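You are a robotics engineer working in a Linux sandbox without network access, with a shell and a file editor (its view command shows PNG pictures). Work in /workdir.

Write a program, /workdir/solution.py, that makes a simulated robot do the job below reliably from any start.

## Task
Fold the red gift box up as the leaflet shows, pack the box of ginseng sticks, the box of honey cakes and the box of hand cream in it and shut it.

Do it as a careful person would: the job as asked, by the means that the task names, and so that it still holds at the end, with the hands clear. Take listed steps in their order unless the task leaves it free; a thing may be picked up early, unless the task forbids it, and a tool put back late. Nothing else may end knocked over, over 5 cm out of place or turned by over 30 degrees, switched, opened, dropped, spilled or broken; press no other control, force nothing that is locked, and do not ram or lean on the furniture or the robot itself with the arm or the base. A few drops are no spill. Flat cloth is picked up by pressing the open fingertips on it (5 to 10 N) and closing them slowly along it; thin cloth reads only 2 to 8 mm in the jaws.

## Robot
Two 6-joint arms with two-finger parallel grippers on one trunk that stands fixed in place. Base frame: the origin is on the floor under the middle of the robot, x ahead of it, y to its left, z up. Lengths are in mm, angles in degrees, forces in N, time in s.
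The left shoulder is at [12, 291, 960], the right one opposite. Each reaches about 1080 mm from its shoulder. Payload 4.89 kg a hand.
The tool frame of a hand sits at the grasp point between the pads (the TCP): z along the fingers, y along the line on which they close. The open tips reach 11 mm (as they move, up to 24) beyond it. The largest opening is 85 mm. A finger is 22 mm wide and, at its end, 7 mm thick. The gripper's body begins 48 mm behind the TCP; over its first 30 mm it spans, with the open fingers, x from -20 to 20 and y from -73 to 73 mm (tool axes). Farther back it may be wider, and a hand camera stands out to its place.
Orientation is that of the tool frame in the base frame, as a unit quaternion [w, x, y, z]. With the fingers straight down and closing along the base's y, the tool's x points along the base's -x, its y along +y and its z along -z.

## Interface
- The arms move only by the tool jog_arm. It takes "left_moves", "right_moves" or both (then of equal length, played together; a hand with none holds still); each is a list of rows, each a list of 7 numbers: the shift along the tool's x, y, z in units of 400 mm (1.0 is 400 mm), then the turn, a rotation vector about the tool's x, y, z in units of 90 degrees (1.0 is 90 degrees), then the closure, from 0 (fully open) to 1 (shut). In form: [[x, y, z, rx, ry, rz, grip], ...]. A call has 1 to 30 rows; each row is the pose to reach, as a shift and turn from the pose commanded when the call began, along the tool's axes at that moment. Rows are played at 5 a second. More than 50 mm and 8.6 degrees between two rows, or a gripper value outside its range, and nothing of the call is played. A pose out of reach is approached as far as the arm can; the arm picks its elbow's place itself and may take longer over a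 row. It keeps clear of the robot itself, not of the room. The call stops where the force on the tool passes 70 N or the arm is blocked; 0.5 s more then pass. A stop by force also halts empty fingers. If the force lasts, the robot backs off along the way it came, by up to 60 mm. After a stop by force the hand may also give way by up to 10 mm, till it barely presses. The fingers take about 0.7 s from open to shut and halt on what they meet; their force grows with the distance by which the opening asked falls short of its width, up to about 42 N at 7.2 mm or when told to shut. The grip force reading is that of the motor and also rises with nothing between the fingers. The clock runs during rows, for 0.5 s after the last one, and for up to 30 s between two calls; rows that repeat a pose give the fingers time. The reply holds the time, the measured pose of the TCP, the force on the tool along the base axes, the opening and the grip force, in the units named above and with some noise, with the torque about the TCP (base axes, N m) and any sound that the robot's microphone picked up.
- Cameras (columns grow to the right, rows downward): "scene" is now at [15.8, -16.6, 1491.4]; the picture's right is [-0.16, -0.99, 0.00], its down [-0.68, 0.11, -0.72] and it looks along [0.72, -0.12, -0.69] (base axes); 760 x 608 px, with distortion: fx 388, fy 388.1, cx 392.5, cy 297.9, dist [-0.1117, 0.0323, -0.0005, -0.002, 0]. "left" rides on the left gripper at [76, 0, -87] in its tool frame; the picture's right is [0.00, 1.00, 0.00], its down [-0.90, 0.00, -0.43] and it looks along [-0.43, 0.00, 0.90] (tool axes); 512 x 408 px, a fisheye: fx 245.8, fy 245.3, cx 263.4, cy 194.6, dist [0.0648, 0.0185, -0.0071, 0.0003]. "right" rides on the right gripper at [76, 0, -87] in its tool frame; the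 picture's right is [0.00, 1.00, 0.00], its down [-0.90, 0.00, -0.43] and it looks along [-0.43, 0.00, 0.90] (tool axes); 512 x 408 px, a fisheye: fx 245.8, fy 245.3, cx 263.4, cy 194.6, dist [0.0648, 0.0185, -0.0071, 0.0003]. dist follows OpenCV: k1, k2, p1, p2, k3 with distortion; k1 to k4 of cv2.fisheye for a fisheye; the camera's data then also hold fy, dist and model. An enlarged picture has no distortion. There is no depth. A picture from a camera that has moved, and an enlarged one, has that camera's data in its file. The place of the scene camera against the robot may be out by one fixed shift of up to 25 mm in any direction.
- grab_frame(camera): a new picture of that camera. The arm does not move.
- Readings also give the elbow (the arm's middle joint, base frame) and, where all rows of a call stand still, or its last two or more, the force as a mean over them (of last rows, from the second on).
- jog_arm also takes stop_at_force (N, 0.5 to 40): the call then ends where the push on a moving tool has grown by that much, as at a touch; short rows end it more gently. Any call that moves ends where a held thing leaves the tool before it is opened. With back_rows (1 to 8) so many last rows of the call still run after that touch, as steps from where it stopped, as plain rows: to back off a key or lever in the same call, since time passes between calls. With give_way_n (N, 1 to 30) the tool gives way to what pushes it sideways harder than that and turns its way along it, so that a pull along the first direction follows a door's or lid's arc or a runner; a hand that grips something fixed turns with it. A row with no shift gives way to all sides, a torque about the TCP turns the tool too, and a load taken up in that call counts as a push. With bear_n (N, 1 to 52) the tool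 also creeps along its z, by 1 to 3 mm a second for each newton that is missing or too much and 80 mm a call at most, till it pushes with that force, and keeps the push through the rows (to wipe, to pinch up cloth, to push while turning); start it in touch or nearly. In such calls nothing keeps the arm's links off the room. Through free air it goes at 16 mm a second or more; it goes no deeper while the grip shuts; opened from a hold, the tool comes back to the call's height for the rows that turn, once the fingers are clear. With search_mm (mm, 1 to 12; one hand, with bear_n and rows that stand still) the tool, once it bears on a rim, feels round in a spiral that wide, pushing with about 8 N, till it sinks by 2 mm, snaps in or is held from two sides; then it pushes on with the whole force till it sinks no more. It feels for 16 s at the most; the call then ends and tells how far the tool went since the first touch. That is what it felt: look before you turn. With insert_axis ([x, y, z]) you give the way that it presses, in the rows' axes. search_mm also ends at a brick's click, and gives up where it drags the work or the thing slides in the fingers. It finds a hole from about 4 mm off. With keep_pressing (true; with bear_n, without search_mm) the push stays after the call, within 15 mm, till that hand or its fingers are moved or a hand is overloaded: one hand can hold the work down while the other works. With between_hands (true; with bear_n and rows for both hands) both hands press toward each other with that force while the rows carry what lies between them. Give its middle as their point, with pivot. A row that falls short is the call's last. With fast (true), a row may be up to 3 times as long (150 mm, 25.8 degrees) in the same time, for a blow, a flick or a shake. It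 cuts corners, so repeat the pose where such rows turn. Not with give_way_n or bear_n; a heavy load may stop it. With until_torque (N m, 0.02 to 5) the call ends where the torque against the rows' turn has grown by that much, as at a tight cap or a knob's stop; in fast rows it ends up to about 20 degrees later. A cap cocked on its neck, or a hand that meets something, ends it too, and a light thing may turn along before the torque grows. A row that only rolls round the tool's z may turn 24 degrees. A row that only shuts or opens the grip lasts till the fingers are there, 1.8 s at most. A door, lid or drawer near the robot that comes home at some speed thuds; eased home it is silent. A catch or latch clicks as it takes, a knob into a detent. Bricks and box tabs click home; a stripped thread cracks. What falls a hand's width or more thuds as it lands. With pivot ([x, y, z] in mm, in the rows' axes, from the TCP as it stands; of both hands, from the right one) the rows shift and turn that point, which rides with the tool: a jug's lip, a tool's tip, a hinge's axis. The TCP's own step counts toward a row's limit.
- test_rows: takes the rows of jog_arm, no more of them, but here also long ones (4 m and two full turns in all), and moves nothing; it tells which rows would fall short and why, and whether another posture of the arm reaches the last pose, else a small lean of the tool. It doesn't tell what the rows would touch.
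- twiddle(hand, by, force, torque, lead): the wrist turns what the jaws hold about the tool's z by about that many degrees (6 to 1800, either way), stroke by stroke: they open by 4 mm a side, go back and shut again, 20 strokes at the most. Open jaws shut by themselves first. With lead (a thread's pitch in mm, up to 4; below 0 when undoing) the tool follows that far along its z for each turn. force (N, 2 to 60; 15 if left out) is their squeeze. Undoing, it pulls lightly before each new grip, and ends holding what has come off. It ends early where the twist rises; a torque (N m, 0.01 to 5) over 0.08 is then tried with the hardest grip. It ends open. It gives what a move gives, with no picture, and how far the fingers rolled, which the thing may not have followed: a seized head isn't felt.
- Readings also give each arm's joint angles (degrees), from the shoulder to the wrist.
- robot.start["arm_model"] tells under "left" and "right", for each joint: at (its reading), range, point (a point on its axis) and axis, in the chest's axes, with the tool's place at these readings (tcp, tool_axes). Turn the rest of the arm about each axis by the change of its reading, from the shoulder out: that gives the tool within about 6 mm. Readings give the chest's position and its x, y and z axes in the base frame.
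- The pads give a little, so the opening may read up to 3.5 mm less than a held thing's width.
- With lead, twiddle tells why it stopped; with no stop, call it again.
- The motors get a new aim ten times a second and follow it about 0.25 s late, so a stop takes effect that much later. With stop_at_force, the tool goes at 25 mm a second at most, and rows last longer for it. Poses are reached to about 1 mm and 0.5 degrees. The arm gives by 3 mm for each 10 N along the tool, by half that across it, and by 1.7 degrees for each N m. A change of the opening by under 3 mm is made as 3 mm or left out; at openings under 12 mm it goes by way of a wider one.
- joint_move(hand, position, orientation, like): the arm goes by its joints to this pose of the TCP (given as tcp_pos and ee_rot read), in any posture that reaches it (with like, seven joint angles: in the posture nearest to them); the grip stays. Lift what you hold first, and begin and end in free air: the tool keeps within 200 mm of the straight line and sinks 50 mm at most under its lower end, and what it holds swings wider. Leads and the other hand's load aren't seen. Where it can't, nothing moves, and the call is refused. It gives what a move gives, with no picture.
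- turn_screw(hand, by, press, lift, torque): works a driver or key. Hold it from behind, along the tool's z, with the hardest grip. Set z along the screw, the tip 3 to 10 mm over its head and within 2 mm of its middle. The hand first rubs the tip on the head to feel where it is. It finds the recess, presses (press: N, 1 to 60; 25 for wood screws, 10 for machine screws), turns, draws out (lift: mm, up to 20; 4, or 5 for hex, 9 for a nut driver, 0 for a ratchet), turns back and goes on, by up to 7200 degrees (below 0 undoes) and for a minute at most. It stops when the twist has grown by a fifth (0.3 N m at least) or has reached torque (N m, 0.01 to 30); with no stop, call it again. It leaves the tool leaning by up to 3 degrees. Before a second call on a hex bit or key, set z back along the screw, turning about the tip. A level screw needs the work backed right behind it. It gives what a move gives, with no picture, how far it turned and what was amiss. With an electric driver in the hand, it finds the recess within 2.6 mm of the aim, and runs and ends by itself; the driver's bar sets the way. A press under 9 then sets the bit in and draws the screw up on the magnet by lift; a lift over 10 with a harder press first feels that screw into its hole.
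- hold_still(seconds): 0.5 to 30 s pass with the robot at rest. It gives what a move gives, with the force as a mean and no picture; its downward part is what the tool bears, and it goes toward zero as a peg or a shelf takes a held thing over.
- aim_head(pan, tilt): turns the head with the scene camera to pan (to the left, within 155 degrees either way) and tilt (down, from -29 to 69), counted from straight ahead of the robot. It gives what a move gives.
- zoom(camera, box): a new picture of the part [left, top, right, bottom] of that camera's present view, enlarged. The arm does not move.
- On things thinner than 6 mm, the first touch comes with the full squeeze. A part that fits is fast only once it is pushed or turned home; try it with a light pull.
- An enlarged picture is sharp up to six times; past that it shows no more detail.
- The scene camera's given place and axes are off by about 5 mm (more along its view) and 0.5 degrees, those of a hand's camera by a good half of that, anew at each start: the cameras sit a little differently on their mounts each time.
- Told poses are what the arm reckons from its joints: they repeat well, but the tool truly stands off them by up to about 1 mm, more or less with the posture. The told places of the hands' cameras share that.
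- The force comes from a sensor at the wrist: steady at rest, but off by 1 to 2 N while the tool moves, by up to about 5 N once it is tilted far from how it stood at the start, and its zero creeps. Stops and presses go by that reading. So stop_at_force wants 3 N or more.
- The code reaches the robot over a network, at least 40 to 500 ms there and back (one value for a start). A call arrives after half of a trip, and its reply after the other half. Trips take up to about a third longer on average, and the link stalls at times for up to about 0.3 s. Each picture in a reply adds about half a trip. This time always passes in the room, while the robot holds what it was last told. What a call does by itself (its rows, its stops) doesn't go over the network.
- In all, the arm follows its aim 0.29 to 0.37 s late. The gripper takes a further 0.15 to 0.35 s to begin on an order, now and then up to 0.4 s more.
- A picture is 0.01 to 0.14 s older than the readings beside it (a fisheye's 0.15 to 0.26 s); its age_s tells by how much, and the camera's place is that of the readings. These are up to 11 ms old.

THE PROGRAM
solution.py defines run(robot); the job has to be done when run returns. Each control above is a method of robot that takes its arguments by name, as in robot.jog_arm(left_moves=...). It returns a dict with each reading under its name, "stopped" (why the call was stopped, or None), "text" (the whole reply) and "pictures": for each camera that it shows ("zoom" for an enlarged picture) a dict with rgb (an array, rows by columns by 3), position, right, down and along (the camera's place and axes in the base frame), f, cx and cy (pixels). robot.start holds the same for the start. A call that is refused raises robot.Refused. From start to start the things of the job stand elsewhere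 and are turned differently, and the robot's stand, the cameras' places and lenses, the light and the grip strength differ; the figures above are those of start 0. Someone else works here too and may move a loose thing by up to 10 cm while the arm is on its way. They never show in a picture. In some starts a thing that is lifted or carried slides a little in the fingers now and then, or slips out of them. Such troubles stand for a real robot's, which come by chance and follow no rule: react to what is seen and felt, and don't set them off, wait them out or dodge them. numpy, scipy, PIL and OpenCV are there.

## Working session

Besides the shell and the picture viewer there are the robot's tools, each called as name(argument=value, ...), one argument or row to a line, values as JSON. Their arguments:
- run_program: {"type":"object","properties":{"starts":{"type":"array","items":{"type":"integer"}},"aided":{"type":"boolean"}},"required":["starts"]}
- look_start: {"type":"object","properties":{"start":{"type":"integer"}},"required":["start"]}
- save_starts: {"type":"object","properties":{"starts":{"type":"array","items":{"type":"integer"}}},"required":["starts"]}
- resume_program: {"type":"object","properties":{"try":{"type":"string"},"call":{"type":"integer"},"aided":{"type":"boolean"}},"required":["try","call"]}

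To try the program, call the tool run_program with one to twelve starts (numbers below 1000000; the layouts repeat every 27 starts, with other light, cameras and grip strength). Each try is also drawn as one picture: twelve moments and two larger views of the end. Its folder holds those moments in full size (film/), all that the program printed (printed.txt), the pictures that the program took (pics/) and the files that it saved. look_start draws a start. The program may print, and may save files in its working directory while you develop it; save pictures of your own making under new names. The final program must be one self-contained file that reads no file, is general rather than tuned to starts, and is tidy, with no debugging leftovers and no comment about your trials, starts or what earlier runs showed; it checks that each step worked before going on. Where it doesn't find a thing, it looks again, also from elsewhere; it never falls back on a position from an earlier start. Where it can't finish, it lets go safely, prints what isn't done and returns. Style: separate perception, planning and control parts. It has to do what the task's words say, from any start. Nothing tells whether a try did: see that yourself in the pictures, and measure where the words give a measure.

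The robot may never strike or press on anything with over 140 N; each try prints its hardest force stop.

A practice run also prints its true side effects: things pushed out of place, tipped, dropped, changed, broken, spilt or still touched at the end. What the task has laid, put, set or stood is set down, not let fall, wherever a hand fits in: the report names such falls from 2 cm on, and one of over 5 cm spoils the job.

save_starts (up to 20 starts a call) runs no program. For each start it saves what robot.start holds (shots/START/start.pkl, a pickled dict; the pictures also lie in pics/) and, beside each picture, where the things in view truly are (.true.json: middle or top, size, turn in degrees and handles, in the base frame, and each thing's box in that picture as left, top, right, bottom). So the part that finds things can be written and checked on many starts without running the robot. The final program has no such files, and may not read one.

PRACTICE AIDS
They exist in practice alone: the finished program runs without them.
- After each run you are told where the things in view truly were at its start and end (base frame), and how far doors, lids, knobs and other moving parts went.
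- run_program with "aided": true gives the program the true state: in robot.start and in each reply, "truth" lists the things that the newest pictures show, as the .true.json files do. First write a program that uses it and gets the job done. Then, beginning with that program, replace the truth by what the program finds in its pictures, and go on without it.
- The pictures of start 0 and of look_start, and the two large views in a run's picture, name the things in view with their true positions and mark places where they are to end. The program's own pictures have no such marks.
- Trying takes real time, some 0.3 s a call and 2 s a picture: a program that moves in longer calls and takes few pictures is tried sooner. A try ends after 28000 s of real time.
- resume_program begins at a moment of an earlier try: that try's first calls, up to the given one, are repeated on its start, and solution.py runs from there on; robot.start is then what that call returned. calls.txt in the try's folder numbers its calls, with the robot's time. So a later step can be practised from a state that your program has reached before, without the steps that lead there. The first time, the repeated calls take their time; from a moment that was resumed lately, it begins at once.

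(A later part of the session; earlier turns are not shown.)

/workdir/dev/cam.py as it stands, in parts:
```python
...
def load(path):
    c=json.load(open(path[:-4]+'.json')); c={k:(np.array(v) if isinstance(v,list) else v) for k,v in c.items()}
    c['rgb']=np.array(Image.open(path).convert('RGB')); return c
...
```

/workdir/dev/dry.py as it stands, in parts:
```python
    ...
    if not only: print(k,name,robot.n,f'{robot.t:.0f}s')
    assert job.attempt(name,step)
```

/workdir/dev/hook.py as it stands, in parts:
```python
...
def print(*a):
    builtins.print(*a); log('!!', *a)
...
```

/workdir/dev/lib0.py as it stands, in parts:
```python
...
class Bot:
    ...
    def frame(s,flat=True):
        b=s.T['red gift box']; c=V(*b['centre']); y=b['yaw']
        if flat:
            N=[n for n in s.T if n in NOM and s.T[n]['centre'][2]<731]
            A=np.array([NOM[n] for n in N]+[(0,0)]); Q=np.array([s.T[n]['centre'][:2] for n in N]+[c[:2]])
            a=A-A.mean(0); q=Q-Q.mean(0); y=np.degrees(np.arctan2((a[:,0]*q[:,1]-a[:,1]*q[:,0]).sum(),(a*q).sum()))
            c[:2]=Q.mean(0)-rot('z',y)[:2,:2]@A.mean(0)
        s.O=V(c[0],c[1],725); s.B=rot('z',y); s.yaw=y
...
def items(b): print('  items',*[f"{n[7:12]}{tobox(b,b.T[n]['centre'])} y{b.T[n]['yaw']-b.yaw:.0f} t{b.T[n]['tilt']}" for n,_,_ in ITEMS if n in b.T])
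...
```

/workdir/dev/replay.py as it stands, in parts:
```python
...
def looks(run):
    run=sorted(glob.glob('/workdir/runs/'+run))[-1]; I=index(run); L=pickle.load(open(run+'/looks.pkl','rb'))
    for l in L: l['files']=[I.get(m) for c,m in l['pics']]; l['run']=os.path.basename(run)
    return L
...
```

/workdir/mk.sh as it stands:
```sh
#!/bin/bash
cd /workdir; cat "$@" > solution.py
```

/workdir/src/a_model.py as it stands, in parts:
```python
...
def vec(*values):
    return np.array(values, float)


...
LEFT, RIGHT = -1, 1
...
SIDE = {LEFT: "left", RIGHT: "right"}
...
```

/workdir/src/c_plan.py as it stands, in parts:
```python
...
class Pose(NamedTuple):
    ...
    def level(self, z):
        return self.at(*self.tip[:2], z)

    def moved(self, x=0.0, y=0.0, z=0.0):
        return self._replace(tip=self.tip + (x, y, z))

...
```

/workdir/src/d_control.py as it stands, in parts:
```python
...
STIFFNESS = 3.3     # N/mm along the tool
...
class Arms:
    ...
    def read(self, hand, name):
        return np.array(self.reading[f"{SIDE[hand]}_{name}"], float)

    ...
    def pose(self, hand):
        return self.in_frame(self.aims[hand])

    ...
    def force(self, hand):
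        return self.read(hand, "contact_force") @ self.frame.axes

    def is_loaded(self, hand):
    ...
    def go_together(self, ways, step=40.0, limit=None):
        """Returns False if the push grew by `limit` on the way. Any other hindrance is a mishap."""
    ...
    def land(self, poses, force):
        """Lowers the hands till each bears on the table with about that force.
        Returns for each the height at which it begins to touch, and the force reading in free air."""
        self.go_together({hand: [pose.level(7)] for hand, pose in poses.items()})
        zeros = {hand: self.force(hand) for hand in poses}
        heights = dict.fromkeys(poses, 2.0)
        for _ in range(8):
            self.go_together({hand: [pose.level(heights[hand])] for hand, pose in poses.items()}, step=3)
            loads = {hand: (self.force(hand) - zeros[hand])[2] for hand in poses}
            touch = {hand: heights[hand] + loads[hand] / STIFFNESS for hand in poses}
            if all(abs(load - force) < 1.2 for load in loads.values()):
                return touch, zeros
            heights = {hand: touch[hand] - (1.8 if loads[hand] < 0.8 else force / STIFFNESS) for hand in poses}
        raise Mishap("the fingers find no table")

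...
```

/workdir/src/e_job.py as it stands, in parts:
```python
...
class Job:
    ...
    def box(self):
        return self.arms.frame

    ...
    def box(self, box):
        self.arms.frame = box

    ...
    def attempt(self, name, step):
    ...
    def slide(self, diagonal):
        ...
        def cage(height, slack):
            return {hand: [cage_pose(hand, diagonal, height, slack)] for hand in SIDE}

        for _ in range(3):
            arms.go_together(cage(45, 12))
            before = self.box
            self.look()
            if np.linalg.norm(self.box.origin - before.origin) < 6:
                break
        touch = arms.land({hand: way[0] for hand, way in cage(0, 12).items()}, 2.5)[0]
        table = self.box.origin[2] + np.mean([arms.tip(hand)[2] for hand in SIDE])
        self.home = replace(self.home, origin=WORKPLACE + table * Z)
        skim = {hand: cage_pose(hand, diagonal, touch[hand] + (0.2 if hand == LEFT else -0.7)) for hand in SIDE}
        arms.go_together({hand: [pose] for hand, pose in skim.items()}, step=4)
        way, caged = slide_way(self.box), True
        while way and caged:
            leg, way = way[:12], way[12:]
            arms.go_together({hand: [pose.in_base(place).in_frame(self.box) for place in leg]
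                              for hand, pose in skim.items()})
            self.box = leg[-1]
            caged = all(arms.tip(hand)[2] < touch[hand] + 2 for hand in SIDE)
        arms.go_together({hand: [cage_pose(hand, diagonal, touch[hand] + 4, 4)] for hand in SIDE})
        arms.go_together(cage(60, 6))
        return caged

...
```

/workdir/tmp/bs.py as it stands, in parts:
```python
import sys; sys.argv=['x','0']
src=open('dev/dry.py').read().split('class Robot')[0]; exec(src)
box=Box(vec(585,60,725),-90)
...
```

```bash
cd /workdir && python3 - <<'E'
p='src/d_control.py'; s=open(p).read()
s=s.replace("""        return self.read(hand, "contact_force") @ self.frame.axes
""","""        averaged = f"{SIDE[hand]}_mean force" in self.reading
        return self.read(hand, "mean force" if averaged else "contact_force") @ self.frame.axes
""")
s=s.replace("""        self.go_together({hand: [pose.level(7)] for hand, pose in poses.items()})
""","""        self.go_together({hand: [pose.level(7)] * 3 for hand, pose in poses.items()})
""")
s=s.replace("""            self.go_together({hand: [pose.level(heights[hand])] for hand, pose in poses.items()}, step=3)
""","""            self.go_together({hand: [pose.level(heights[hand])] * 4 for hand, pose in poses.items()}, step=3)
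""")
open(p,'w').write(s)
p='src/e_job.py'; s=open(p).read()
s=s.replace("""        touch = arms.land({hand: way[0] for hand, way in cage(0, 12).items()}, 2.5)[0]
""","""        touch, zeros = arms.land({hand: way[0] for hand, way in cage(0, 12).items()}, 2.5)
""")
s=s.replace("""            leg, way = way[:12], way[12:]
""","""            leg, way = way[:12], way[12:]
            skim[LEFT] = skim[LEFT].moved(z=max(0, (arms.force(LEFT) - zeros[LEFT])[2] - 1) / STIFFNESS)
""")
s=s.replace("(0.2 if hand == LEFT else -0.7)","(0.4 if hand == LEFT else -0.7)")
open(p,'w').write(s)
p='dev/dry.py'; s=open(p).read()
s=s.replace("""    assert job.attempt(name,step)""","""    if os.environ.get('SHIFT') and k==int(os.environ['AT']): job.box=replace(job.box,origin=job.box.origin+vec(*map(float,os.environ['SHIFT'].split(',')),0))
    assert job.attempt(name,step)""")
open(p,'w').write(s)
E
nproc; for s in 100,0 -100,0 0,100 0,-100 70,70 -70,70 -70,-70 70,-70; do (AT=15 SHIFT=$s timeout 550 python3 dev/dry.py 1 2>&1 | sed -n '/^15 /,$p' | cut -c1-110 | grep -v "^[0-9]" > tmp/dry_$s.txt) & done; wait; for f in tmp/dry_*,*.txt; do echo $f; cat $f | head -8; done
```

```text
2
tmp/dry_-100,0.txt
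tmp/dry_-70,-70.txt
tmp/dry_-70,70.txt
  180 put_in:8 ['right_moves'] rows5  pair20
  181 put_in:9 ['right_moves'] rows4  pair20
  182 pack:19 ['right_moves'] rows5  pair20
tmp/dry_0,-100.txt
tmp/dry_0,100.txt
  178 carry:2 ['right_moves'] rows3  pair12
  179 carry:2 ['right_moves'] rows5  pair-12
  180 put_in:8 ['right_moves'] rows5  pair-20
  181 put_in:9 ['right_moves'] rows4  pair-20
  182 pack:19 ['right_moves'] rows5  pair-20
  183 lies_in_box:2 ['right_moves'] rows16  pair22
tmp/dry_100,0.txt
  217 tuck_flap:5 ['right_moves'] rows19 IKERR271 {'left': array([ 17.,  42.,  52.,  94.,  90., -73.]), 'right
  221 watch:1 ['right_moves'] rows13 IKERR271 {'left': array([ 21.,  36.,  91., 126.,  90., -69.]), 'right': a
tmp/dry_70,-70.txt
tmp/dry_70,70.txt
  182 pack:19 ['right_moves'] rows5 IKERR221 {'left': array([-21.,   8., 120., 117.,  62., -24.]), 'right': ar
  217 tuck_flap:5 ['right_moves'] rows20 IKERR183 {'left': array([ 13.,  33.,  67., 100.,  90., -77.]), 'right
  221 watch:1 ['right_moves'] rows13 IKERR183 {'left': array([ 16.,  29., 102., 131.,  90., -74.]), 'right': a
```

```bash
cd /workdir && for d in runs/039* runs/040* runs/048* runs/050*; do [ -f $d/log.txt ] || continue; echo -n "$(basename $d): "; grep -E "INHAND|== STEP 1[456]" $d/log.txt | python3 -c "
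import sys,re
cur=[];out=[]
for l in list(sys.stdin)+['== STEP']:
    if l.startswith('=='):
        if cur: out.append(cur)
        cur=[]
    else:
        m=re.search(r'INHAND\[(.*?)\] grip(\d+)',l); cur.append(list(map(float,m[1].split()))+[int(m[2])])
import numpy as np
for c in out:
    c=np.array(c); print('d',np.round(np.ptp(c[:,:3],axis=0)).astype(int),'g',int(np.median(c[:,3])),end=' | ')
print()"; done
```

```text
039_start0: 
039_start11: 
040_start101: d [1 1 1] g 26 | d [ 9  2 31] g 25 | d [17  3 38] g 25 | 
040_start102: d [2 2 1] g 26 | d [ 4  3 30] g 25 | d [21  4 36] g 25 | 
040_start103: d [1 1 1] g 43 | d [10  3 28] g 43 | d [12  1 22] g 34 | 
040_start104: d [1 1 1] g 23 | d [ 8  2 30] g 23 | d [16  3 34] g 23 | 
040_start105: d [1 2 2] g 21 | 
040_start106: d [1 1 1] g 23 | 
040_start113: d [2 2 1] g 20 | d [12  3 29] g 21 | d [22  4 33] g 20 | 
040_start115: d [1 1 1] g 22 | d [ 8  3 29] g 22 | d [16  3 37] g 17 | 
040_start117: d [1 1 1] g 24 | d [10  3 28] g 23 | 
040_start121: d [1 1 0] g 30 | d [13  3 29] g 31 | d [22  4 35] g 23 | 
048_start104: d [82  1  8] g 23 | d [0 1 1] g 23 | 
048_start105: d [81  2  6] g 21 | d [67  2 33] g 21 | d [76  3 43] g 16 | 
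050_start215: d [1 1 1] g 30 | d [ 9  4 27] g 30 | d [11  2 24] g 29 | 
050_start217: d [1 1 1] g 35 | d [ 8  2 29] g 35 | d [18  3 35] g 34 | 
050_start218: d [1 1 1] g 28 | d [11  4 28] g 28 | d [22  3 35] g 28 | 
050_start219: d [1 1 1] g 43 | d [ 9  3 29] g 39 | d [1 1 0] g 34 | 
```

```bash
cd /workdir && sed -n '/STEP 14/,/STEP 15/p' runs/050_start219/log.txt | cut -c1-220
```

```text
== STEP 14 after call 232 t=506.9 real=1534: pack the box of ginseng sticks
#233 lift_off:3 l[-92.6  -4.6  10.9] F[-0.4  0.1  0. ] g53 |  
#234 lift_off:4 l[-91.4  -4.3 130.6] F[-0.2  0.3  0. ] g53 |  
#235 watch:1 |  
#236 pack:2 r[423.3 -74.9 199.1] F[-0.6  0.4 -0.8] g60 |  
  LOOK#239 0.4s [584.3  56.4 725.1] -87.8 moved[-0.5 -1.8] sup[(161, 0), (51, 0), (190, 0)]  ERR[-1.4  1.3  0.1] y0.2 lfe-9 li+4
  GOOD#240 ginse scene r330 [ 909.8 -443.4  746.1] 129 ERR[8.5 1.9] y-0.1
  GOOD#241 ginse scene r160 [ 909.7 -443.5  746.1] 130 ERR[8.5 1.7] y0.6
#242 close_in:5 r[442.5 253.6  97. ] F[ 0.   0.4 -0.2] g75 |  
  GOOD#243 ginse right r200 [ 905.7 -436.9  746.1] 130 ERR[0.8 2.8] y0.7
#244 close_in:5 r[467.4 273.9  32.4] F[-0.6  0.1 -0.9] g75 |  
  GOOD#245 ginse right r200 [ 903.8 -437.4  746.1] 130 ERR[0.  0.9] y0.6
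#246 pick_up:3 r[467.5 273.9   7.8] F[-0.3  0.4 -0.8] g75 |  
#247 pick_up:5 r[466.9 273.8   9.1] F[-0.5  0.  -0.8] g54 |  
#248 carry:2 r[467.1 273.5  24.4] F[-0.3  0.1 -1.7] g54 |  ginse[505.2 300.8  27.9]y36t0 INHAND[46.1  1.7 29.7] grip43 
#249 carry:2 r[443.6 256.   49.6] F[-0.4 -0.2 -1.6] g54 |  ginse[481.5 282.7  53.9]y36t0 INHAND[45.7  2.1 28.7] grip43 
#250 carry:2 r[289.1 139.8  45.3] F[ 0.   0.2 -1.8] g54 |  ginse[326.1 168.5  49.9]y38t0 INHAND[46.2  1.6 29. ] grip43 
#251 carry:2 r[243.8  29.6  61. ] F[-0.4  0.1 -1.4] g54 |  ginse[282.7  55.1  64.9]y33t0 INHAND[45.8  1.3 29.3] grip43 
#252 carry:2 r[188.5 -10.3 115.3] F[-0.3 -0.2 -1.8] g54 |  ginse[235.5  -4.2 119.9]y8t5 INHAND[46.7  1.7 29.5] grip43 
#253 carry:2 r[-16.2 -10.4 116. ] F[-0.8  0.3 -1.2] g54 |  ginse[ 30.  -12.4 119.9]y-1t5 INHAND[45.5  1.7 29.4] grip43 
  LOOK#256 0.4s [584.4  56.2 725.1] -87.8 moved[0.2 0.1] sup[(131, 13), (27, 1), (144, 4)]  ERR[-1.2  1.4  0.1] y0.2 lfe-9 li+4
#257 carry:2 r[-46.7 -11.  123.2] F[-0.1  0.1 -1.3] g54 |  ginse[ -0.2 -11.4 113.9]y-0t17 INHAND[46.6  1.2 28.9] grip43 
#258 carry:2 r[-47.6  -6.2  62.8] F[-0.1  0.8 -1. ] g54 |  ginse[-1.  -6.3 52.9]y-0t17 INHAND[46.7  1.1 29.5] grip43 
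#259 put_in:8 r[-47.2  -4.4  43. ] F[-0.3  0.4 -0.7] g54 |  ginse[-0.9 -4.3 32.9]y-0t17 INHAND[46.4  0.9 29.9] grip42 
#260 put_in:9 r[-47.3  -4.6  41.4] F[-0.1  0.5  0. ] g60 |  ginse[-4.9 -4.2 10.9]y-0t0 
#261 pack:19 r[-46.5 -13.2 141.2] F[-0.2  0.5 -0.5] g60 |  
#262 lies_in_box:2 r[422.7 -75.6 199. ] F[-1.1  0.4 -0.4] g60 |  
  INBOX box of ginseng sticks True
== STEP 15 after call 263 t=556.5 real=1629: pack the box of honey cakes
```

```bash
cd /workdir && for d in runs/040* runs/050*; do [ -f $d/log.txt ] || continue; echo -n "$(basename $d): "; grep -E "INHAND|== STEP 1[456]" $d/log.txt | python3 -c "
import sys,re
cur=[];out=[]
for l in list(sys.stdin)+['== STEP']:
    if l.startswith('=='):
        if cur: out.append(cur)
        cur=[]
    else:
        m=re.findall(r'INHAND\[(.*?)\] grip(\d+)',l)[-1]; cur.append(list(map(float,m[0].split()))+[int(m[1])])
import numpy as np
for c in out:
    c=np.array(c); print('d',np.round(np.ptp(c[:,:3],axis=0)).astype(int),'g',int(np.median(c[:,3])),end=' | ')
print()"; done
```

```text
040_start101: d [1 1 1] g 26 | d [1 1 2] g 25 | d [14  3 20] g 25 | 
040_start102: d [2 2 1] g 26 | d [2 2 1] g 25 | d [15  4 19] g 25 | 
040_start103: d [1 1 1] g 43 | d [1 1 1] g 43 | d [12  1 21] g 34 | 
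040_start104: d [1 1 1] g 23 | d [1 1 1] g 23 | d [ 9  2 17] g 23 | 
040_start105: d [1 2 2] g 21 | 
040_start106: d [1 1 1] g 23 | 
040_start113: d [2 2 1] g 20 | d [1 3 1] g 21 | d [10  2 18] g 20 | 
040_start115: d [1 1 1] g 22 | d [1 1 1] g 22 | d [ 7  1 20] g 17 | 
040_start117: d [1 1 1] g 24 | d [1 1 1] g 23 | 
040_start121: d [1 1 0] g 30 | d [1 1 1] g 31 | d [ 9  1 20] g 23 | 
050_start215: d [1 1 1] g 30 | d [2 1 1] g 30 | d [10  2 21] g 29 | 
050_start217: d [1 1 1] g 35 | d [1 1 1] g 35 | d [ 9  1 18] g 34 | 
050_start218: d [1 1 1] g 28 | d [1 1 1] g 28 | d [12  1 21] g 28 | 
050_start219: d [1 1 1] g 43 | d [1 1 1] g 39 | d [1 1 0] g 34 | 
```

```bash
cd /workdir && ./mk.sh src/*.py dev/hook.py && timeout 500 python3 dev/dry.py 4 2>&1 | tail -3 | cut -c1-200
```

```text
18 turn in the left wing 194 465s
19 crease the flap 206 501s
20 shut the lid 212 524s
```

run_program(
  starts=[220,222,205,206],
  aided=true,
)

```text
start 220: the program ran to its end; ended at 840 s after 430 calls; force stops 0; side effects: none; picture: runs/051_start220/film.png
truly, at the start (base frame, mm): red gift box middle [730.0, -154.0, 726.0], turned -49.0 degrees; box of ginseng sticks middle [932.0, -472.0, 737.0], turned -43.0 degrees; red gift box inside top [733.0, -152.0, 728.0], turned -49.0 degrees; box of honey cakes middle [994.0, -404.0, 737.0], turned -43.0 degrees; box of hand cream middle [1056.0, -337.0, 737.0], turned -43.0 degrees; red gift box left back ear middle [722.0, 0.0, 726.0], turned to 0.0 degrees (shut 90.0, open 0.0); red gift box left inner wall middle [587.0, 9.0, 726.0], turned to 0.0 degrees (shut 90.0, open 0.0); red gift box left wall top middle [613.0, -21.0, 726.0], turned to 0.0 degrees (shut 90.0, open 0.0); red gift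 box left lid wing middle [798.0, 58.0, 726.0], turned to 0.0 degrees (shut 90.0, open 0.0); red gift box left outer wall middle [640.0, -52.0, 726.0], turned to -0.0 degrees (shut 90.0, open 0.0); red gift box right front ear middle [738.0, -309.0, 726.0], turned to -0.0 degrees (shut 90.0, open 0.0); red gift box front wall middle [657.0, -218.0, 726.0], turned to 0.0 degrees (shut 90.0, open 0.0); red gift box back wall middle [803.0, -91.0, 726.0], turned to -0.0 degrees (shut 90.0, open 0.0); red gift box left front ear middle [578.0, -125.0, 726.0], turned to -0.0 degrees (shut 90.0, open 0.0); red gift box lid middle [874.0, -29.0, 726.0], turned to -0.0 degrees (shut 90.0, open 0.0); red gift box tuck flap middle [943.0, 31.0, 726.0], turned to -0.0 degrees (shut 90.0, open 0.0)
truly, at the end (base frame, mm): red gift box middle [586.0, 58.0, 726.0], turned -88.0 degrees; red gift box right wall top middle [588.0, -37.0, 801.0], turned to 92.2 degrees (shut 90.0, open 0.0); red gift box left wall top middle [583.0, 153.0, 801.0], turned to 93.3 degrees (shut 90.0, open 0.0); red gift box right front ear middle [555.0, -38.0, 763.0], turned to 89.5 degrees (shut 90.0, open 0.0); red gift box right outer wall middle [588.0, -40.0, 764.0], turned to 89.6 degrees (shut 90.0, open 0.0); red gift box left outer wall middle [583.0, 157.0, 764.0], turned to 89.7 degrees (shut 90.0, open 0.0); red gift box left front ear middle [550.0, 152.0, 763.0], turned to 89.5 degrees (shut 90.0, open 0.0); red gift box right inner wall middle [588.0, -33.0, 764.0], turned to 87.2 degrees (shut 90.0, open 0.0); red gift box right lid wing middle [590.0, -26.0, 771.0], turned to 95.2 degrees (shut 90.0, open 0.0); red gift box left inner wall middle [583.0, 149.0, 764.0], turned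 to 86.1 degrees (shut 90.0, open 0.0); red gift box left lid wing middle [585.0, 142.0, 771.0], turned to 96.0 degrees (shut 90.0, open 0.0); red gift box lid middle [586.0, 58.0, 799.0], turned to 91.3 degrees (shut 90.0, open 0.0); red gift box front wall middle [526.0, 56.0, 764.0], turned to 89.3 degrees (shut 90.0, open 0.0); red gift box tuck flap middle [529.0, 57.0, 763.0], turned to 88.3 degrees (shut 90.0, open 0.0); red gift box back wall middle [644.0, 60.0, 764.0], turned to 91.0 degrees (shut 90.0, open 0.0)
truly, parts that move: red gift box left back ear turns from 90 (shut) to 0 (open) degrees: 0 at the start, -37.4 to 149.5 on the way, 89.5 at the end; red gift box left inner wall turns from 90 (shut) to 0 (open) degrees: 0 at the start, 0 to 110 on the way, 86.1 at the end; red gift box left wall top turns from 90 (shut) to 0 (open) degrees: 0 at the start, -0.8 to 97.6 on the way, 93.3 at the end; red gift box left lid wing turns from 90 (shut) to 0 (open) degrees: 0 at the start, 0 to 162.2 on the way, 96 at the end; red gift box left outer wall turns from 90 (shut) to 0 (open) degrees: -0 at the start, -0 to 90.3 on the way, 89.7 at the end; red gift box right front ear turns from 90 (shut) to 0 (open) degrees: -0 at the start, -40.4 to 149.6 on the way, 89.5 at the end; red gift box front wall turns from 90 (shut) to 0 (open) degrees: 0 at the start, 0 to 150.2 on the way, 89.3 at the end; red gift box back wall turns from 90 (shut) to 0 (open) degrees: -0 at the start, -0.8 to 150.5 on the way, 91 at the end
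Could not pack the box of hand cream: it isn't in the fingers
The gift box is folded, packed and shut.

start 222: the program ran to its end; ended at 790 s after 408 calls; force stops 0; side effects: none; picture: runs/051_start222/film.png
truly, at the start (base frame, mm): red gift box middle [663.0, -153.0, 726.0], turned -33.0 degrees; box of ginseng sticks middle [944.0, -423.0, 737.0], turned -29.0 degrees; red gift box inside top [666.0, -150.0, 728.0], turned -33.0 degrees; box of honey cakes middle [988.0, -343.0, 737.0], turned -29.0 degrees; box of hand cream middle [1032.0, -262.0, 737.0], turned -29.0 degrees; red gift box left back ear middle [614.0, -7.0, 726.0], turned to 0.0 degrees (shut 90.0, open 0.0); red gift box left lid wing middle [673.0, 70.0, 726.0], turned to 0.0 degrees (shut 90.0, open 0.0); red gift box left inner wall middle [482.0, -34.0, 726.0], turned to 0.0 degrees (shut 90.0, open 0.0); red gift box left wall top middle [516.0, -56.0, 726.0], turned to 0.0 degrees (shut 90.0, open 0.0); red gift box left outer wall middle [550.0, -78.0, 726.0], turned to -0.0 degrees (shut 90.0, open 0.0); red gift box front wall middle [610.0, -234.0, 726.0], turned to -0.0 degrees (shut 90.0, open 0.0); red gift box right front ear middle [712.0, -300.0, 726.0], turned to -0.0 degrees (shut 90.0, open 0.0); red gift box lid middle [769.0, 7.0, 726.0], turned to -0.0 degrees (shut 90.0, open 0.0); red gift box back wall middle [717.0, -73.0, 726.0], turned to -0.0 degrees (shut 90.0, open 0.0); red gift box left front ear middle [510.0, -166.0, 726.0], turned to -0.0 degrees (shut 90.0, open 0.0); red gift box tuck flap middle [819.0, 83.0, 726.0], turned to -0.0 degrees (shut 90.0, open 0.0)
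truly, at the end (base frame, mm): red gift box middle [574.0, 59.0, 726.0], turned -88.0 degrees; red gift box right wall top middle [576.0, -36.0, 801.0], turned to 93.0 degrees (shut 90.0, open 0.0); red gift box left wall top middle [571.0, 154.0, 801.0], turned to 93.0 degrees (shut 90.0, open 0.0); red gift box right outer wall middle [576.0, -39.0, 764.0], turned to 89.7 degrees (shut 90.0, open 0.0); red gift box right front ear middle [543.0, -37.0, 763.0], turned to 89.5 degrees (shut 90.0, open 0.0); red gift box left outer wall middle [571.0, 158.0, 764.0], turned to 89.7 degrees (shut 90.0, open 0.0); red gift box left front ear middle [538.0, 153.0, 763.0], turned to 89.5 degrees (shut 90.0, open 0.0); red gift box right inner wall middle [576.0, -32.0, 764.0], turned to 86.5 degrees (shut 90.0, open 0.0); red gift box left inner wall middle [571.0, 151.0, 764.0], turned to 86.5 degrees (shut 90.0, open 0.0); red gift box right lid wing middle [578.0, -25.0, 772.0], turned to 95.4 degrees (shut 90.0, open 0.0); red gift box left lid wing middle [573.0, 144.0, 772.0], turned to 95.1 degrees (shut 90.0, open 0.0); red gift box lid middle [574.0, 59.0, 800.0], turned to 90.8 degrees (shut 90.0, open 0.0); red gift box tuck flap middle [517.0, 58.0, 764.0], turned to 88.9 degrees (shut 90.0, open 0.0); red gift box front wall middle [514.0, 58.0, 764.0], turned to 89.3 degrees (shut 90.0, open 0.0); red gift box back wall middle [632.0, 61.0, 764.0], turned to 91.0 degrees (shut 90.0, open 0.0)
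truly, parts that move: red gift box left back ear turns from 90 (shut) to 0 (open) degrees: 0 at the start, -37.6 to 146.2 on the way, 89.5 at the end; red gift box left lid wing turns from 90 (shut) to 0 (open) degrees: 0 at the start, 0 to 161.4 on the way, 95.1 at the end; red gift box left inner wall turns from 90 (shut) to 0 (open) degrees: 0 at the start, 0 to 106.2 on the way, 86.5 at the end; red gift box left wall top turns from 90 (shut) to 0 (open) degrees: 0 at the start, -0.8 to 94.8 on the way, 93 at the end; red gift box left outer wall turns from 90 (shut) to 0 (open) degrees: -0 at the start, -0 to 90.3 on the way, 89.7 at the end; red gift box front wall turns from 90 (shut) to 0 (open) degrees: -0 at the start, -0 to 150.1 on the way, 89.3 at the end; red gift box right front ear turns from 90 (shut) to 0 (open) degrees: -0 at the start, -40.2 to 148.4 on the way, 89.5 at the end; red gift box lid turns from 90 (shut) to 0 (open) degrees: -0 at the start, -1.7 to 90.8 on the way, 90.8 at the end
The gift box is folded, packed and shut.

start 205: the program ran to its end; ended at 857 s after 420 calls; force stops 0; side effects: none; picture: runs/051_start205/film.png
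truly, at the start (base frame, mm): red gift box middle [728.0, -38.0, 726.0], turned -21.0 degrees; box of ginseng sticks middle [951.0, -398.0, 737.0], turned -48.0 degrees; red gift box inside top [729.0, -35.0, 728.0], turned -21.0 degrees; box of honey cakes middle [1020.0, -337.0, 737.0], turned -48.0 degrees; box of hand cream middle [1088.0, -275.0, 737.0], turned -48.0 degrees; red gift box left back ear middle [649.0, 94.0, 726.0], turned to 0.0 degrees (shut 90.0, open 0.0); red gift box left wall top middle [563.0, 26.0, 726.0], turned to 0.0 degrees (shut 90.0, open 0.0); red gift box left inner wall middle [525.0, 41.0, 726.0], turned to 0.0 degrees (shut 90.0, open 0.0); red gift box left lid wing middle [690.0, 181.0, 726.0], turned to 0.0 degrees (shut 90.0, open 0.0); red gift box left outer wall middle [601.0, 11.0, 726.0], turned to -0.0 degrees (shut 90.0, open 0.0); red gift box left front ear middle [580.0, -83.0, 726.0], turned to -0.0 degrees (shut 90.0, open 0.0); red gift box front wall middle [693.0, -128.0, 726.0], turned to 0.0 degrees (shut 90.0, open 0.0); red gift box back wall middle [763.0, 52.0, 726.0], turned to -0.0 degrees (shut 90.0, open 0.0); red gift box lid middle [797.0, 140.0, 726.0], turned to -0.0 degrees (shut 90.0, open 0.0); red gift box right front ear middle [806.0, -171.0, 726.0], turned to -0.0 degrees (shut 90.0, open 0.0); red gift box tuck flap middle [831.0, 225.0, 726.0], turned to -0.0 degrees (shut 90.0, open 0.0)
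truly, at the end (base frame, mm): red gift box middle [579.0, 61.0, 726.0], turned -88.0 degrees; red gift box left wall top middle [576.0, 156.0, 801.0], turned to 92.1 degrees (shut 90.0, open 0.0); red gift box right wall top middle [581.0, -34.0, 801.0], turned to 93.2 degrees (shut 90.0, open 0.0); red gift box left outer wall middle [576.0, 160.0, 764.0], turned to 89.6 degrees (shut 90.0, open 0.0); red gift box left front ear middle [543.0, 155.0, 763.0], turned to 89.5 degrees (shut 90.0, open 0.0); red gift box right front ear middle [548.0, -35.0, 763.0], turned to 89.5 degrees (shut 90.0, open 0.0); red gift box right outer wall middle [581.0, -37.0, 764.0], turned to 89.7 degrees (shut 90.0, open 0.0); red gift box left inner wall middle [576.0, 153.0, 764.0], turned to 87.4 degrees (shut 90.0, open 0.0); red gift box left lid wing middle [578.0, 146.0, 771.0], turned to 95.5 degrees (shut 90.0, open 0.0); red gift box right inner wall middle [581.0, -30.0, 764.0], turned to 86.2 degrees (shut 90.0, open 0.0); red gift box right lid wing middle [583.0, -23.0, 771.0], turned to 95.7 degrees (shut 90.0, open 0.0); red gift box lid middle [579.0, 61.0, 799.0], turned to 91.2 degrees (shut 90.0, open 0.0); red gift box front wall middle [519.0, 60.0, 764.0], turned to 89.3 degrees (shut 90.0, open 0.0); red gift box tuck flap middle [522.0, 60.0, 763.0], turned to 88.5 degrees (shut 90.0, open 0.0); red gift box back wall middle [637.0, 63.0, 764.0], turned to 91.0 degrees (shut 90.0, open 0.0)
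truly, parts that move: red gift box left back ear turns from 90 (shut) to 0 (open) degrees: 0 at the start, -36.3 to 146.6 on the way, 89.5 at the end; red gift box left wall top turns from 90 (shut) to 0 (open) degrees: 0 at the start, -0.7 to 97 on the way, 92.1 at the end; red gift box left inner wall turns from 90 (shut) to 0 (open) degrees: 0 at the start, 0 to 109.2 on the way, 87.4 at the end; red gift box left lid wing turns from 90 (shut) to 0 (open) degrees: 0 at the start, 0 to 161.8 on the way, 95.5 at the end; red gift box left outer wall turns from 90 (shut) to 0 (open) degrees: -0 at the start, -0 to 90.3 on the way, 89.6 at the end; red gift box left front ear turns from 90 (shut) to 0 (open) degrees: -0 at the start, -36.4 to 146 on the way, 89.5 at the end; red gift box front wall turns from 90 (shut) to 0 (open) degrees: 0 at the start, 0 to 149.2 on the way, 89.3 at the end; red gift box back wall turns from 90 (shut) to 0 (open) degrees: -0 at the start, -1.3 to 150.2 on the way, 91 at the end
The gift box is folded, packed and shut.

start 206: the program ran to its end; ended at 787 s after 411 calls; force stops 0; side effects: none; picture: runs/051_start206/film.png
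truly, at the start (base frame, mm): red gift box middle [703.0, -174.0, 726.0], turned -71.0 degrees; box of ginseng sticks middle [950.0, -396.0, 737.0], turned -52.0 degrees; red gift box inside top [706.0, -173.0, 728.0], turned -71.0 degrees; box of honey cakes middle [1023.0, -340.0, 737.0], turned -52.0 degrees; box of hand cream middle [1095.0, -283.0, 737.0], turned -52.0 degrees; red gift box left inner wall middle [633.0, 32.0, 726.0], turned to 0.0 degrees (shut 90.0, open 0.0); red gift box left wall top middle [646.0, -6.0, 726.0], turned to 0.0 degrees (shut 90.0, open 0.0); red gift box left outer wall middle [659.0, -45.0, 726.0], turned to -0.0 degrees (shut 90.0, open 0.0); red gift box left front ear middle [574.0, -89.0, 726.0], turned to -0.0 degrees (shut 90.0, open 0.0); red gift box left back ear middle [754.0, -29.0, 726.0], turned to 0.0 degrees (shut 90.0, open 0.0); red gift box right front ear middle [651.0, -320.0, 726.0], turned to -0.0 degrees (shut 90.0, open 0.0); red gift box front wall middle [611.0, -205.0, 726.0], turned to 0.0 degrees (shut 90.0, open 0.0); red gift box right inner wall middle [772.0, -380.0, 726.0], turned to 0.0 degrees (shut 90.0, open 0.0); red gift box left lid wing middle [847.0, -4.0, 726.0], turned to 0.0 degrees (shut 90.0, open 0.0); red gift box right wall top middle [759.0, -342.0, 726.0], turned to 0.0 degrees (shut 90.0, open 0.0); red gift box right outer wall middle [746.0, -303.0, 726.0], turned to -0.0 degrees (shut 90.0, open 0.0)
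truly, at the end (base frame, mm): red gift box middle [582.0, 60.0, 726.0], turned -89.0 degrees; red gift box left wall top middle [581.0, 155.0, 801.0], turned to 92.9 degrees (shut 90.0, open 0.0); red gift box right wall top middle [584.0, -35.0, 801.0], turned to 91.3 degrees (shut 90.0, open 0.0); red gift box left outer wall middle [581.0, 158.0, 764.0], turned to 89.7 degrees (shut 90.0, open 0.0); red gift box right front ear middle [551.0, -36.0, 763.0], turned to 89.5 degrees (shut 90.0, open 0.0); red gift box right outer wall middle [584.0, -39.0, 764.0], turned to 89.6 degrees (shut 90.0, open 0.0); red gift box left front ear middle [548.0, 154.0, 763.0], turned to 89.5 degrees (shut 90.0, open 0.0); red gift box left inner wall middle [581.0, 151.0, 764.0], turned to 86.5 degrees (shut 90.0, open 0.0); red gift box right inner wall middle [584.0, -31.0, 764.0], turned to 88.2 degrees (shut 90.0, open 0.0); red gift box left lid wing middle [583.0, 145.0, 771.0], turned to 94.7 degrees (shut 90.0, open 0.0); red gift box right lid wing middle [585.0, -25.0, 771.0], turned to 94.7 degrees (shut 90.0, open 0.0); red gift box lid middle [583.0, 60.0, 799.0], turned to 91.3 degrees (shut 90.0, open 0.0); red gift box front wall middle [523.0, 59.0, 764.0], turned to 89.3 degrees (shut 90.0, open 0.0); red gift box tuck flap middle [526.0, 59.0, 763.0], turned to 88.3 degrees (shut 90.0, open 0.0); red gift box back wall middle [641.0, 61.0, 764.0], turned to 91.0 degrees (shut 90.0, open 0.0)
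truly, parts that move: red gift box left inner wall turns from 90 (shut) to 0 (open) degrees: 0 at the start, 0 to 110.5 on the way, 86.5 at the end; red gift box left wall top turns from 90 (shut) to 0 (open) degrees: 0 at the start, -0.8 to 96.9 on the way, 92.9 at the end; red gift box left outer wall turns from 90 (shut) to 0 (open) degrees: -0 at the start, -0 to 90.3 on the way, 89.7 at the end; red gift box left front ear turns from 90 (shut) to 0 (open) degrees: -0 at the start, -39.6 to 144.8 on the way, 89.5 at the end; red gift box left back ear turns from 90 (shut) to 0 (open) degrees: 0 at the start, -38.4 to 146.4 on the way, 89.5 at the end; red gift box right front ear turns from 90 (shut) to 0 (open) degrees: -0 at the start, -39.6 to 151.5 on the way, 89.5 at the end; red gift box front wall turns from 90 (shut) to 0 (open) degrees: 0 at the start, 0 to 150 on the way, 89.3 at the end; red gift box right inner wall turns from 90 (shut) to 0 (open) degrees: 0 at the start, -0.1 to 109.8 on the way, 88.2 at the end
The gift box is folded, packed and shut.
```

```bash
cd /workdir; sed -n '/STEP 16/,/STEP 17/p' runs/051_start220/log.txt | cut -c1-200
```

```text
== STEP 16 after call 301 t=583.8 real=1428: pack the box of hand cream
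#302 pack:2 r[424.1 -72.3 198.8] F[ 0.1 -0.5  0.6] g58 |  
  LOOK#305 0.4s [588.   56.3 724.5] -88.9 moved[-0.2 -0.2] sup[(168, 1), (89, 0), (197, 0)]  ERR[-0.2  2.  -0.5] y0.1 lfe-9 ls-5 li+5
  GOOD#306 hand  scene r330 [1063.5 -340.   745.5] 137 ERR[7.5 2.9] y0.2
  GOOD#307 hand  scene r160 [1062.4 -339.5  745.5] 137 ERR[6.4 2.6] y0.4
#308 close_in:5 r[347.2 406.8 101. ] F[ 0.1  0.1 -0.3] g64 |  
  GOOD#309 hand  right r200 [1058.8 -339.2  745.5] 137 ERR[3.5 0.3] y0.2
#310 close_in:5 r[374.2 431.2  35.7] F[-0.1  0.5  1. ] g64 |  
  GOOD#311 hand  right r200 [1058.  -338.3  745.5] 137 ERR[2.4 0.4] y0.4
#312 pick_up:3 r[373.  431.5  10. ] F[0.3 0.2 0.8] g64 |  
#313 pick_up:5 r[373.3 431.6  11.6] F[0.7 0.6 0.1] g42 |  
#314 carry:2 r[373.2 431.5  26.3] F[ 0.9  1.6 -1.5] g42 |  hand [401.4 461.2  27.5]y46t0 INHAND[37.6 -0.4 38.6] grip21 
#315 carry:2 r[352.8 409.7  51. ] F[ 0.4  0.7 -0.6] g42 |  hand [381.  439.6  52.5]y46t0 INHAND[37.9 -0.6 38.4] grip20 
#316 carry:2 r[311.6 235.4  47.1] F[-0.2  1.1  0.3] g34 |  hand [359.4 359.   15.5]y49t6 row 5 (right hand): the held thing left the tool; the commanded 
#317 recover_aims:3 r[311.5 235.4  47.2] F[0.1 1.  0.5] g34 |  
#318 carry:2 r[290.1 140.   44.7] F[0.4 0.9 0. ] g34 |  
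!! Could not pack the box of hand cream: it isn't in the fingers
#319 watch:1 r[289.9 139.9  45.2] F[0.3 0.7 0. ] g34 |  
#320 withdraw:7 r[273.7 126.6 149.7] F[0.3 1.7 0.3] g34 |  
#321 watch:1 |  
#322 pack:2 r[425.  -71.  199.6] F[-0.1 -0.1  0.4] g59 |  
  LOOK#325 0.3s [588.   56.3 724.5] -88.9 moved[-0.1 -0. ] sup[(174, 2), (93, 0), (195, 0)]  ERR[-0.3  2.  -0.5] y0.1 lfe-9 ls-5 li+5
#326 lies_in_box:2 r[424.9 -70.7 199.5] F[-0.3 -0.2  0.4] g59 |  
  INBOX box of hand cream False
#328 lies_in_box:5 r[-30.1 -25.1 169.8] F[ 1.3 -0.2  0.7] g85 |  
  INBOX box of hand cream False
#330 lies_in_box:7 r[425.1 -70.7 200.7] F[-0.7  0.   0. ] g60 |  
  GOOD#331 hand  scene r330 [ 964.4 -300.   745.5] 143 ERR[10.5  3.6] y2.7
  GOOD#332 hand  scene r160 [ 965.  -300.8  745.5] 142 ERR[11.5  3.3] y2.4
#333 close_in:5 r[311.9 304.8  98.5] F[-0.4 -0.2  0.1] g63 |  
  GOOD#334 hand  right r200 [ 957.  -298.8  745.5] 140 ERR[ 4.1 -0.2] y-0.0
#335 close_in:5 r[333.4 328.9  33.9] F[0.4 0.1 0.2] g63 |  
  GOOD#336 hand  right r200 [ 956.3 -298.3  745.5] 140 ERR[ 3.3 -0.3] y0.2
#337 pick_up:3 r[333.6 329.3   9. ] F[0.2 0.8 0.5] g63 |  
#338 pick_up:5 r[332.9 328.5   9.4] F[0.6 0.3 0.4] g42 |  
#339 carry:2 r[332.8 328.6  24.5] F[ 0.1  0.4 -0.9] g42 |  hand [359.3 360.2  30.5]y49t6 INHAND[41.3 -1.  28. ] grip20 
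#340 carry:2 r[313.6 306.2  49.6] F[-0.2  0.5 -1.2] g42 |  hand [339.8 337.6  55.5]y49t6 INHAND[41.  -0.9 28. ] grip20 
#341 carry:2 r[290.1 139.4  45.9] F[0.7 0.7 0.3] g42 |  hand [321.6 165.9  49.5]y40t4 INHAND[40.5 -0.1 30.4] grip20 
#342 carry:2 r[245.3  30.1  60.9] F[0.5 0.5 0. ] g42 |  hand [279.4  53.7  64.5]y35t3 INHAND[40.8  0.1 30.5] grip20 
#343 carry:2 r[190.  -10.3 116. ] F[-0.5  0.9 -0.5] g42 |  hand [231.3  -4.4 120.5]y10t6 INHAND[41.2  1.  30.1] grip20 
#344 carry:2 r[-15.1 -10.5 115.9] F[0.2 0.2 0. ] g42 |  hand [ 26.1 -11.5 119.5]y-0t6 INHAND[40.7  0.8 30.3] grip20 
  LOOK#347 0.4s [588.2  55.9 724.5] -88.8 moved[0.5 0.2] sup[(125, 2), (27, 3), (146, 2)]  ERR[ 0.2  2.2 -0.5] y0.2 lfe-9 ls-5 li+5
#348 carry:2 r[-43.6 -11.2 125.8] F[ 0.8 -0.6  0.2] g42 |  hand [ -2.4 -13.2 129.5]y-0t6 INHAND[40.6  1.7 30.2] grip20 
#349 carry:2 r[-43.7  -5.8  66.2] F[-0.5  0.4  0.3] g42 |  hand [-2.3 -7.2 69.5]y-0t6 INHAND[26.7  2.6 69.2] grip20 INHAND[40.8  1.1 30.5] grip20 
#350 put_in:8 r[-44.1  -3.7  47.3] F[-0.1  0.4  2. ] g42 |  hand [-2.2 -5.2 50.5]y-0t6 INHAND[24.6  3.4 66.6] grip21 INHAND[32.2  3.  51. ] grip21 INHAND[41.1  1.2 30.8] grip21 row 5 (right hand): the
#351 recover_aims:3 r[-44.1  -3.7  47.4] F[-0.1  0.4  1.7] g42 |  
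#352 put_in:9 r[-44.2  -3.9  46.4] F[ 0.2 -0.   0.5] g49 |  hand [-3.2 -5.2 45.5]y1t0 INHAND[25.   3.2 64.7] grip0 INHAND[32.5  2.8 49.2] grip0 
#353 pack:19 r[-71.8 -12.1 141.8] F[0.9 0.1 0.5] g49 |  
#354 lies_in_box:2 r[424.1 -73.2 200. ] F[-0.2 -0.2  0.2] g60 |  
  INBOX box of hand cream True
== STEP 17 after call 355 t=659.4 real=1552: turn in the right wing
```

```bash
cd /workdir && for d in runs/051*; do echo -n "$(basename $d): "; grep -E "INHAND|== STEP 1[456]" $d/log.txt | python3 -c "
import sys,re
cur=[];out=[]
for l in list(sys.stdin)+['== STEP']:
    if l.startswith('=='):
        if cur: out.append(cur)
        cur=[]
    else:
        m=re.findall(r'INHAND\[(.*?)\] grip(\d+)',l)[-1]; cur.append(list(map(float,m[0].split()))+[int(m[1])])
import numpy as np
for c in out:
    c=np.array(c)[-8:]; print('d',np.round(np.ptp(c[:,:3],axis=0)).astype(int),'g',int(np.median(c[:,3])),end=' | ')
print()"; grep -E "slide:2[0-9]" $d/log.txt | cut -c1-90 | head -6; grep -c "land:3" $d/log.txt; done
```

```text
051_start205: d [1 1 1] g 20 | d [1 1 1] g 20 | d [10  2 20] g 19 | 
#16 slide:24 l[-226.3   66.    -2.6] F[0.1 0.  0. ] g0 r[ 87.8 -79.   -2.7] F[1.8 0.1 2.5]
#17 slide:24 l[-226.6   65.9   -2.4] F[ 0.5 -0.2  0.3] g0 r[ 88.  -79.3  -2.8] F[2.1 0.7 3
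#18 slide:24 l[-158.2  105.7   -2.8] F[-0.4  0.3  0.2] g0 r[ 111.9 -110.1   -2.9] F[1.8 1.
#19 slide:24 l[-120.7  124.    -2.9] F[-0.5 -0.3  0.1] g0 r[ 121.1 -124.4   -2.9] F[1.6 1.
#20 slide:24 l[-138.8  146.1   -2.7] F[-0.7 -0.3  0.3] g0 r[ 101.6 -103.7   -2.8] F[ 2.7 -
#21 slide:24 l[-163.   118.1   -2.8] F[-0.9  0.2  0.1] g0 r[112.7 -91.7  -2.9] F[ 3.2 -0.1
4
051_start206: d [1 1 1] g 20 | d [1 2 1] g 20 | d [11  2 19] g 18 | 
#12 slide:24 l[-224.1  -94.6    1.9] F[ 0.1 -0.3  0.1] g0 r[90.1 50.4  2.1] F[2.8 0.1 1.9]
#13 slide:24 l[-224.1  -94.7    1.7] F[-0.3 -0.1 -0.1] g0 r[90.9 50.2  2.2] F[2.8 1.4 3.5]
#14 slide:24 l[-223.7  -94.9    1.7] F[0.1 0.3 0.1] g0 r[90.1 50.2  2. ] F[3.  0.4 3.6] g0
#15 slide:24 l[-220.8   -7.3    1.9] F[ 0.  -0.2 -0.5] g0 r[120.4  51.5   1.8] F[2.7 0.4 3
#16 slide:24 l[-170.6  -59.9    2.2] F[ 0.1 -0.6 -0.4] g0 r[151.7  67.    1.9] F[2.5 1.8 3
#17 slide:28 l[-160.2  -75.6    5.3] F[-0.1  0.  -0.1] g0 r[160.4  75.4   5.4] F[ 0.6  0.3
4
051_start220: d [1 2 1] g 20 | d [1 2 1] g 21 | d [ 9  3 19] g 20 | 
#13 slide:24 l[-228.8  -77.2   -0.1] F[0.3 0.1 0.8] g0 r[85.4 67.2 -0.6] F[ 2.2 -1.8  2.3]
#14 slide:24 l[-228.9  -77.5    0.2] F[0.1 0.3 0.3] g0 r[85.4 67.2 -0.6] F[ 1.8 -0.9  4. ]
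#15 slide:24 l[-228.9  -77.2   -0.3] F[ 0.2 -0.5  0.7] g0 r[85.8 67.4 -0.6] F[ 1.7 -0.6  2
#16 slide:24 l[-186.1  -18.8    0.1] F[ 0.5 -0.3  0.4] g0 r[157.8  23.5  -0.5] F[ 1.1 -0.1
#17 slide:24 l[-210.7   20.1   -0.3] F[ 0.5 -0.3  0.6] g0 r[134.8  40.4  -0.3] F[2.4 1.5 2
#18 slide:24 l[-162.7  -66.5    0.1] F[ 0.1 -0.2  0.5] g0 r[155.8  69.1  -0.5] F[1.7 1.9 3
4
051_start222: d [1 1 1] g 33 | d [1 2 1] g 33 | d [ 7  1 18] g 33 | 
#15 slide:24 l[-221.1  103.1   -1.2] F[ 0.3 -0.5  0. ] g0 r[ 92.5 -42.2  -0.6] F[ 2.  -0.6
#16 slide:24 l[-221.6  103.1   -1.2] F[ 0.2 -0.2  0.1] g0 r[ 92.9 -41.4  -0.6] F[ 0.8 -0.3
#17 slide:24 l[-182.   113.6   -0.6] F[-0.3 -0.5  0.1] g0 r[106.9 -77.8  -0.7] F[ 0.3 -0.1
#18 slide:24 l[-120.1  124.1   -1.2] F[-1.3  0.3  0.1] g0 r[ 120.5 -124.3   -0.7] F[ 1.2 -
#19 slide:24 l[-152.9  154.3   -1.3] F[ 0.2 -0.3  0. ] g0 r[ 86.6 -94.7  -0.3] F[ 0.8 -0.2
#20 slide:24 l[-160.9   91.1   -1.1] F[ 0.5 -0.2 -0.1] g0 r[138.  -82.8  -0.6] F[ 0.4  0.7
4
```

```bash
cd /workdir && python3 - <<'E'
import pickle,glob,os,numpy as np
np.set_printoptions(precision=0,suppress=True)
for d in sorted(glob.glob('runs/0[345]*')):
    f=d+'/looks.pkl'
    if not os.path.exists(f): continue
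    try: L=pickle.load(open(f,'rb'))
    except Exception as e: continue
    seen={}
    for l in L:
        if l['kind']=='good' and l.get('truth'):
            t=l['truth']; v=np.r_[t['centre'],t['yaw']]
            if l['good'] in seen and np.linalg.norm((v-seen[l['good']])[:2])>8: print(d[5:],l['n'],l['good'][7:12],seen[l['good']],'->',v, 'd',v-seen[l['good']])
            seen[l['good']]=v
E
grep -n "ginse\[\|honey\[\|hand \[" runs/04[0]*/log.txt runs/05*/log.txt | grep close_in | cut -c1-220
```

```text
039_start11 283 honey [1022. -355.  737.  -41.] -> [ 997. -414.  737.  -41.] d [-25. -59.   0.   0.]
039_start11 319 hand  [1083. -286.  737.  -41.] -> [ 996. -414.  737.  -43.] d [ -87. -128.    0.   -2.]
040_start101 120 hand  [1061. -324.  737.  -56.] -> [ 981. -375.  737.  -58.] d [-80. -51.   0.  -2.]
040_start102 155 hand  [1087. -300.  737.  -47.] -> [1021. -367.  737.  -51.] d [-66. -67.   0.  -4.]
040_start115 98 hand  [1080. -311.  737.  -45.] -> [1035. -335.  737.  -45.] d [-45. -24.   0.   0.]
040_start117 96 honey [1015. -346.  737.  -55.] -> [578.  63. 753. -89.] d [-437.  409.   16.  -34.]
041_start102 108 hand  [1087. -300.  737.  -47.] -> [1016. -362.  737.  -50.] d [-71. -62.   0.  -3.]
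041_start105 69 honey [1013. -334.  737.  -35.] -> [ 966. -386.  737.  -38.] d [-47. -52.   0.  -3.]
041_start106 105 hand  [1075. -258.  737.  -39.] -> [1015. -328.  737.  -41.] d [-60. -70.   0.  -2.]
041_start116 106 hand  [1090. -298.  737.  -44.] -> [1021. -362.  737.  -46.] d [-69. -64.   0.  -2.]
041_start120 92 honey [1002. -319.  737.  -37.] -> [ 814. -267.  733.  -39.] d [-188.   52.   -4.   -2.]
041_start123 106 hand  [1086. -318.  737.  -58.] -> [1005. -369.  737.  -62.] d [-81. -51.   0.  -4.]
041_start124 108 hand  [1088. -276.  737.  -48.] -> [1016. -340.  737.  -55.] d [-72. -64.   0.  -7.]
041_start125 106 hand  [1095. -283.  737.  -52.] -> [1019. -343.  737.  -58.] d [-76. -60.   0.  -6.]
041_start126 106 hand  [1095. -290.  737.  -33.] -> [1043. -368.  737.  -33.] d [-52. -78.   0.   0.]
041_start127 108 hand  [1087. -317.  737.  -43.] -> [1022. -383.  737.  -44.] d [-65. -66.   0.  -1.]
048_start104 65 ginse [ 944. -451.  737.  -34.] -> [ 642. -220.  735.  -55.] d [-302.  231.   -2.  -21.]
048_start104 81 ginse [ 642. -220.  735.  -55.] -> [ 766. -271.  733.  -39.] d [124. -51.  -2.  16.]
048_start104 133 honey [ 996. -375.  737.  -34.] -> [ 581. -161.  736.  -78.] d [-415.  214.   -1.  -44.]
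048_start105 62 ginse [ 960. -410.  737.  -35.] -> [ 642. -221.  735.  -53.] d [-318.  189.   -2.  -18.]
048_start105 78 ginse [ 642. -221.  735.  -53.] -> [ 768. -272.  733.  -40.] d [126. -51.  -2.  13.]
048_start105 108 honey [1013. -334.  737.  -35.] -> [ 977. -389.  737.  -37.] d [-36. -55.   0.  -2.]
048_start105 134 honey [ 977. -389.  737.  -37.] -> [ 579. -163.  736.  -71.] d [-398.  226.   -1.  -34.]
048_start105 152 honey [ 579. -163.  736.  -71.] -> [ 766. -272.  733.  -40.] d [ 187. -109.   -3.   31.]
048_start105 204 hand  [1065. -259.  737.  -35.] -> [ 596. -192.  736.  -72.] d [-469.   67.   -1.  -37.]
048_start105 219 hand  [ 596. -192.  736.  -72.] -> [ 766. -272.  733.  -41.] d [170. -80.  -3.  31.]
051_start205 325 hand  [1088. -275.  737.  -48.] -> [1016. -336.  737.  -52.] d [-72. -61.   0.  -4.]
051_start206 312 hand  [1095. -283.  737.  -52.] -> [1019. -341.  737.  -57.] d [-76. -58.   0.  -5.]
051_start220 331 hand  [1056. -337.  737.  -43.] -> [ 954. -296.  740.  -40.] d [-102.   41.    3.    3.]
runs/040_start115/log.txt:81:#97 close_in:5 r[341.  465.8  39.5] F[-0.2 -1.4  0.6] g67 |  hand [394.2 448.6  11.9]y45t0 
```

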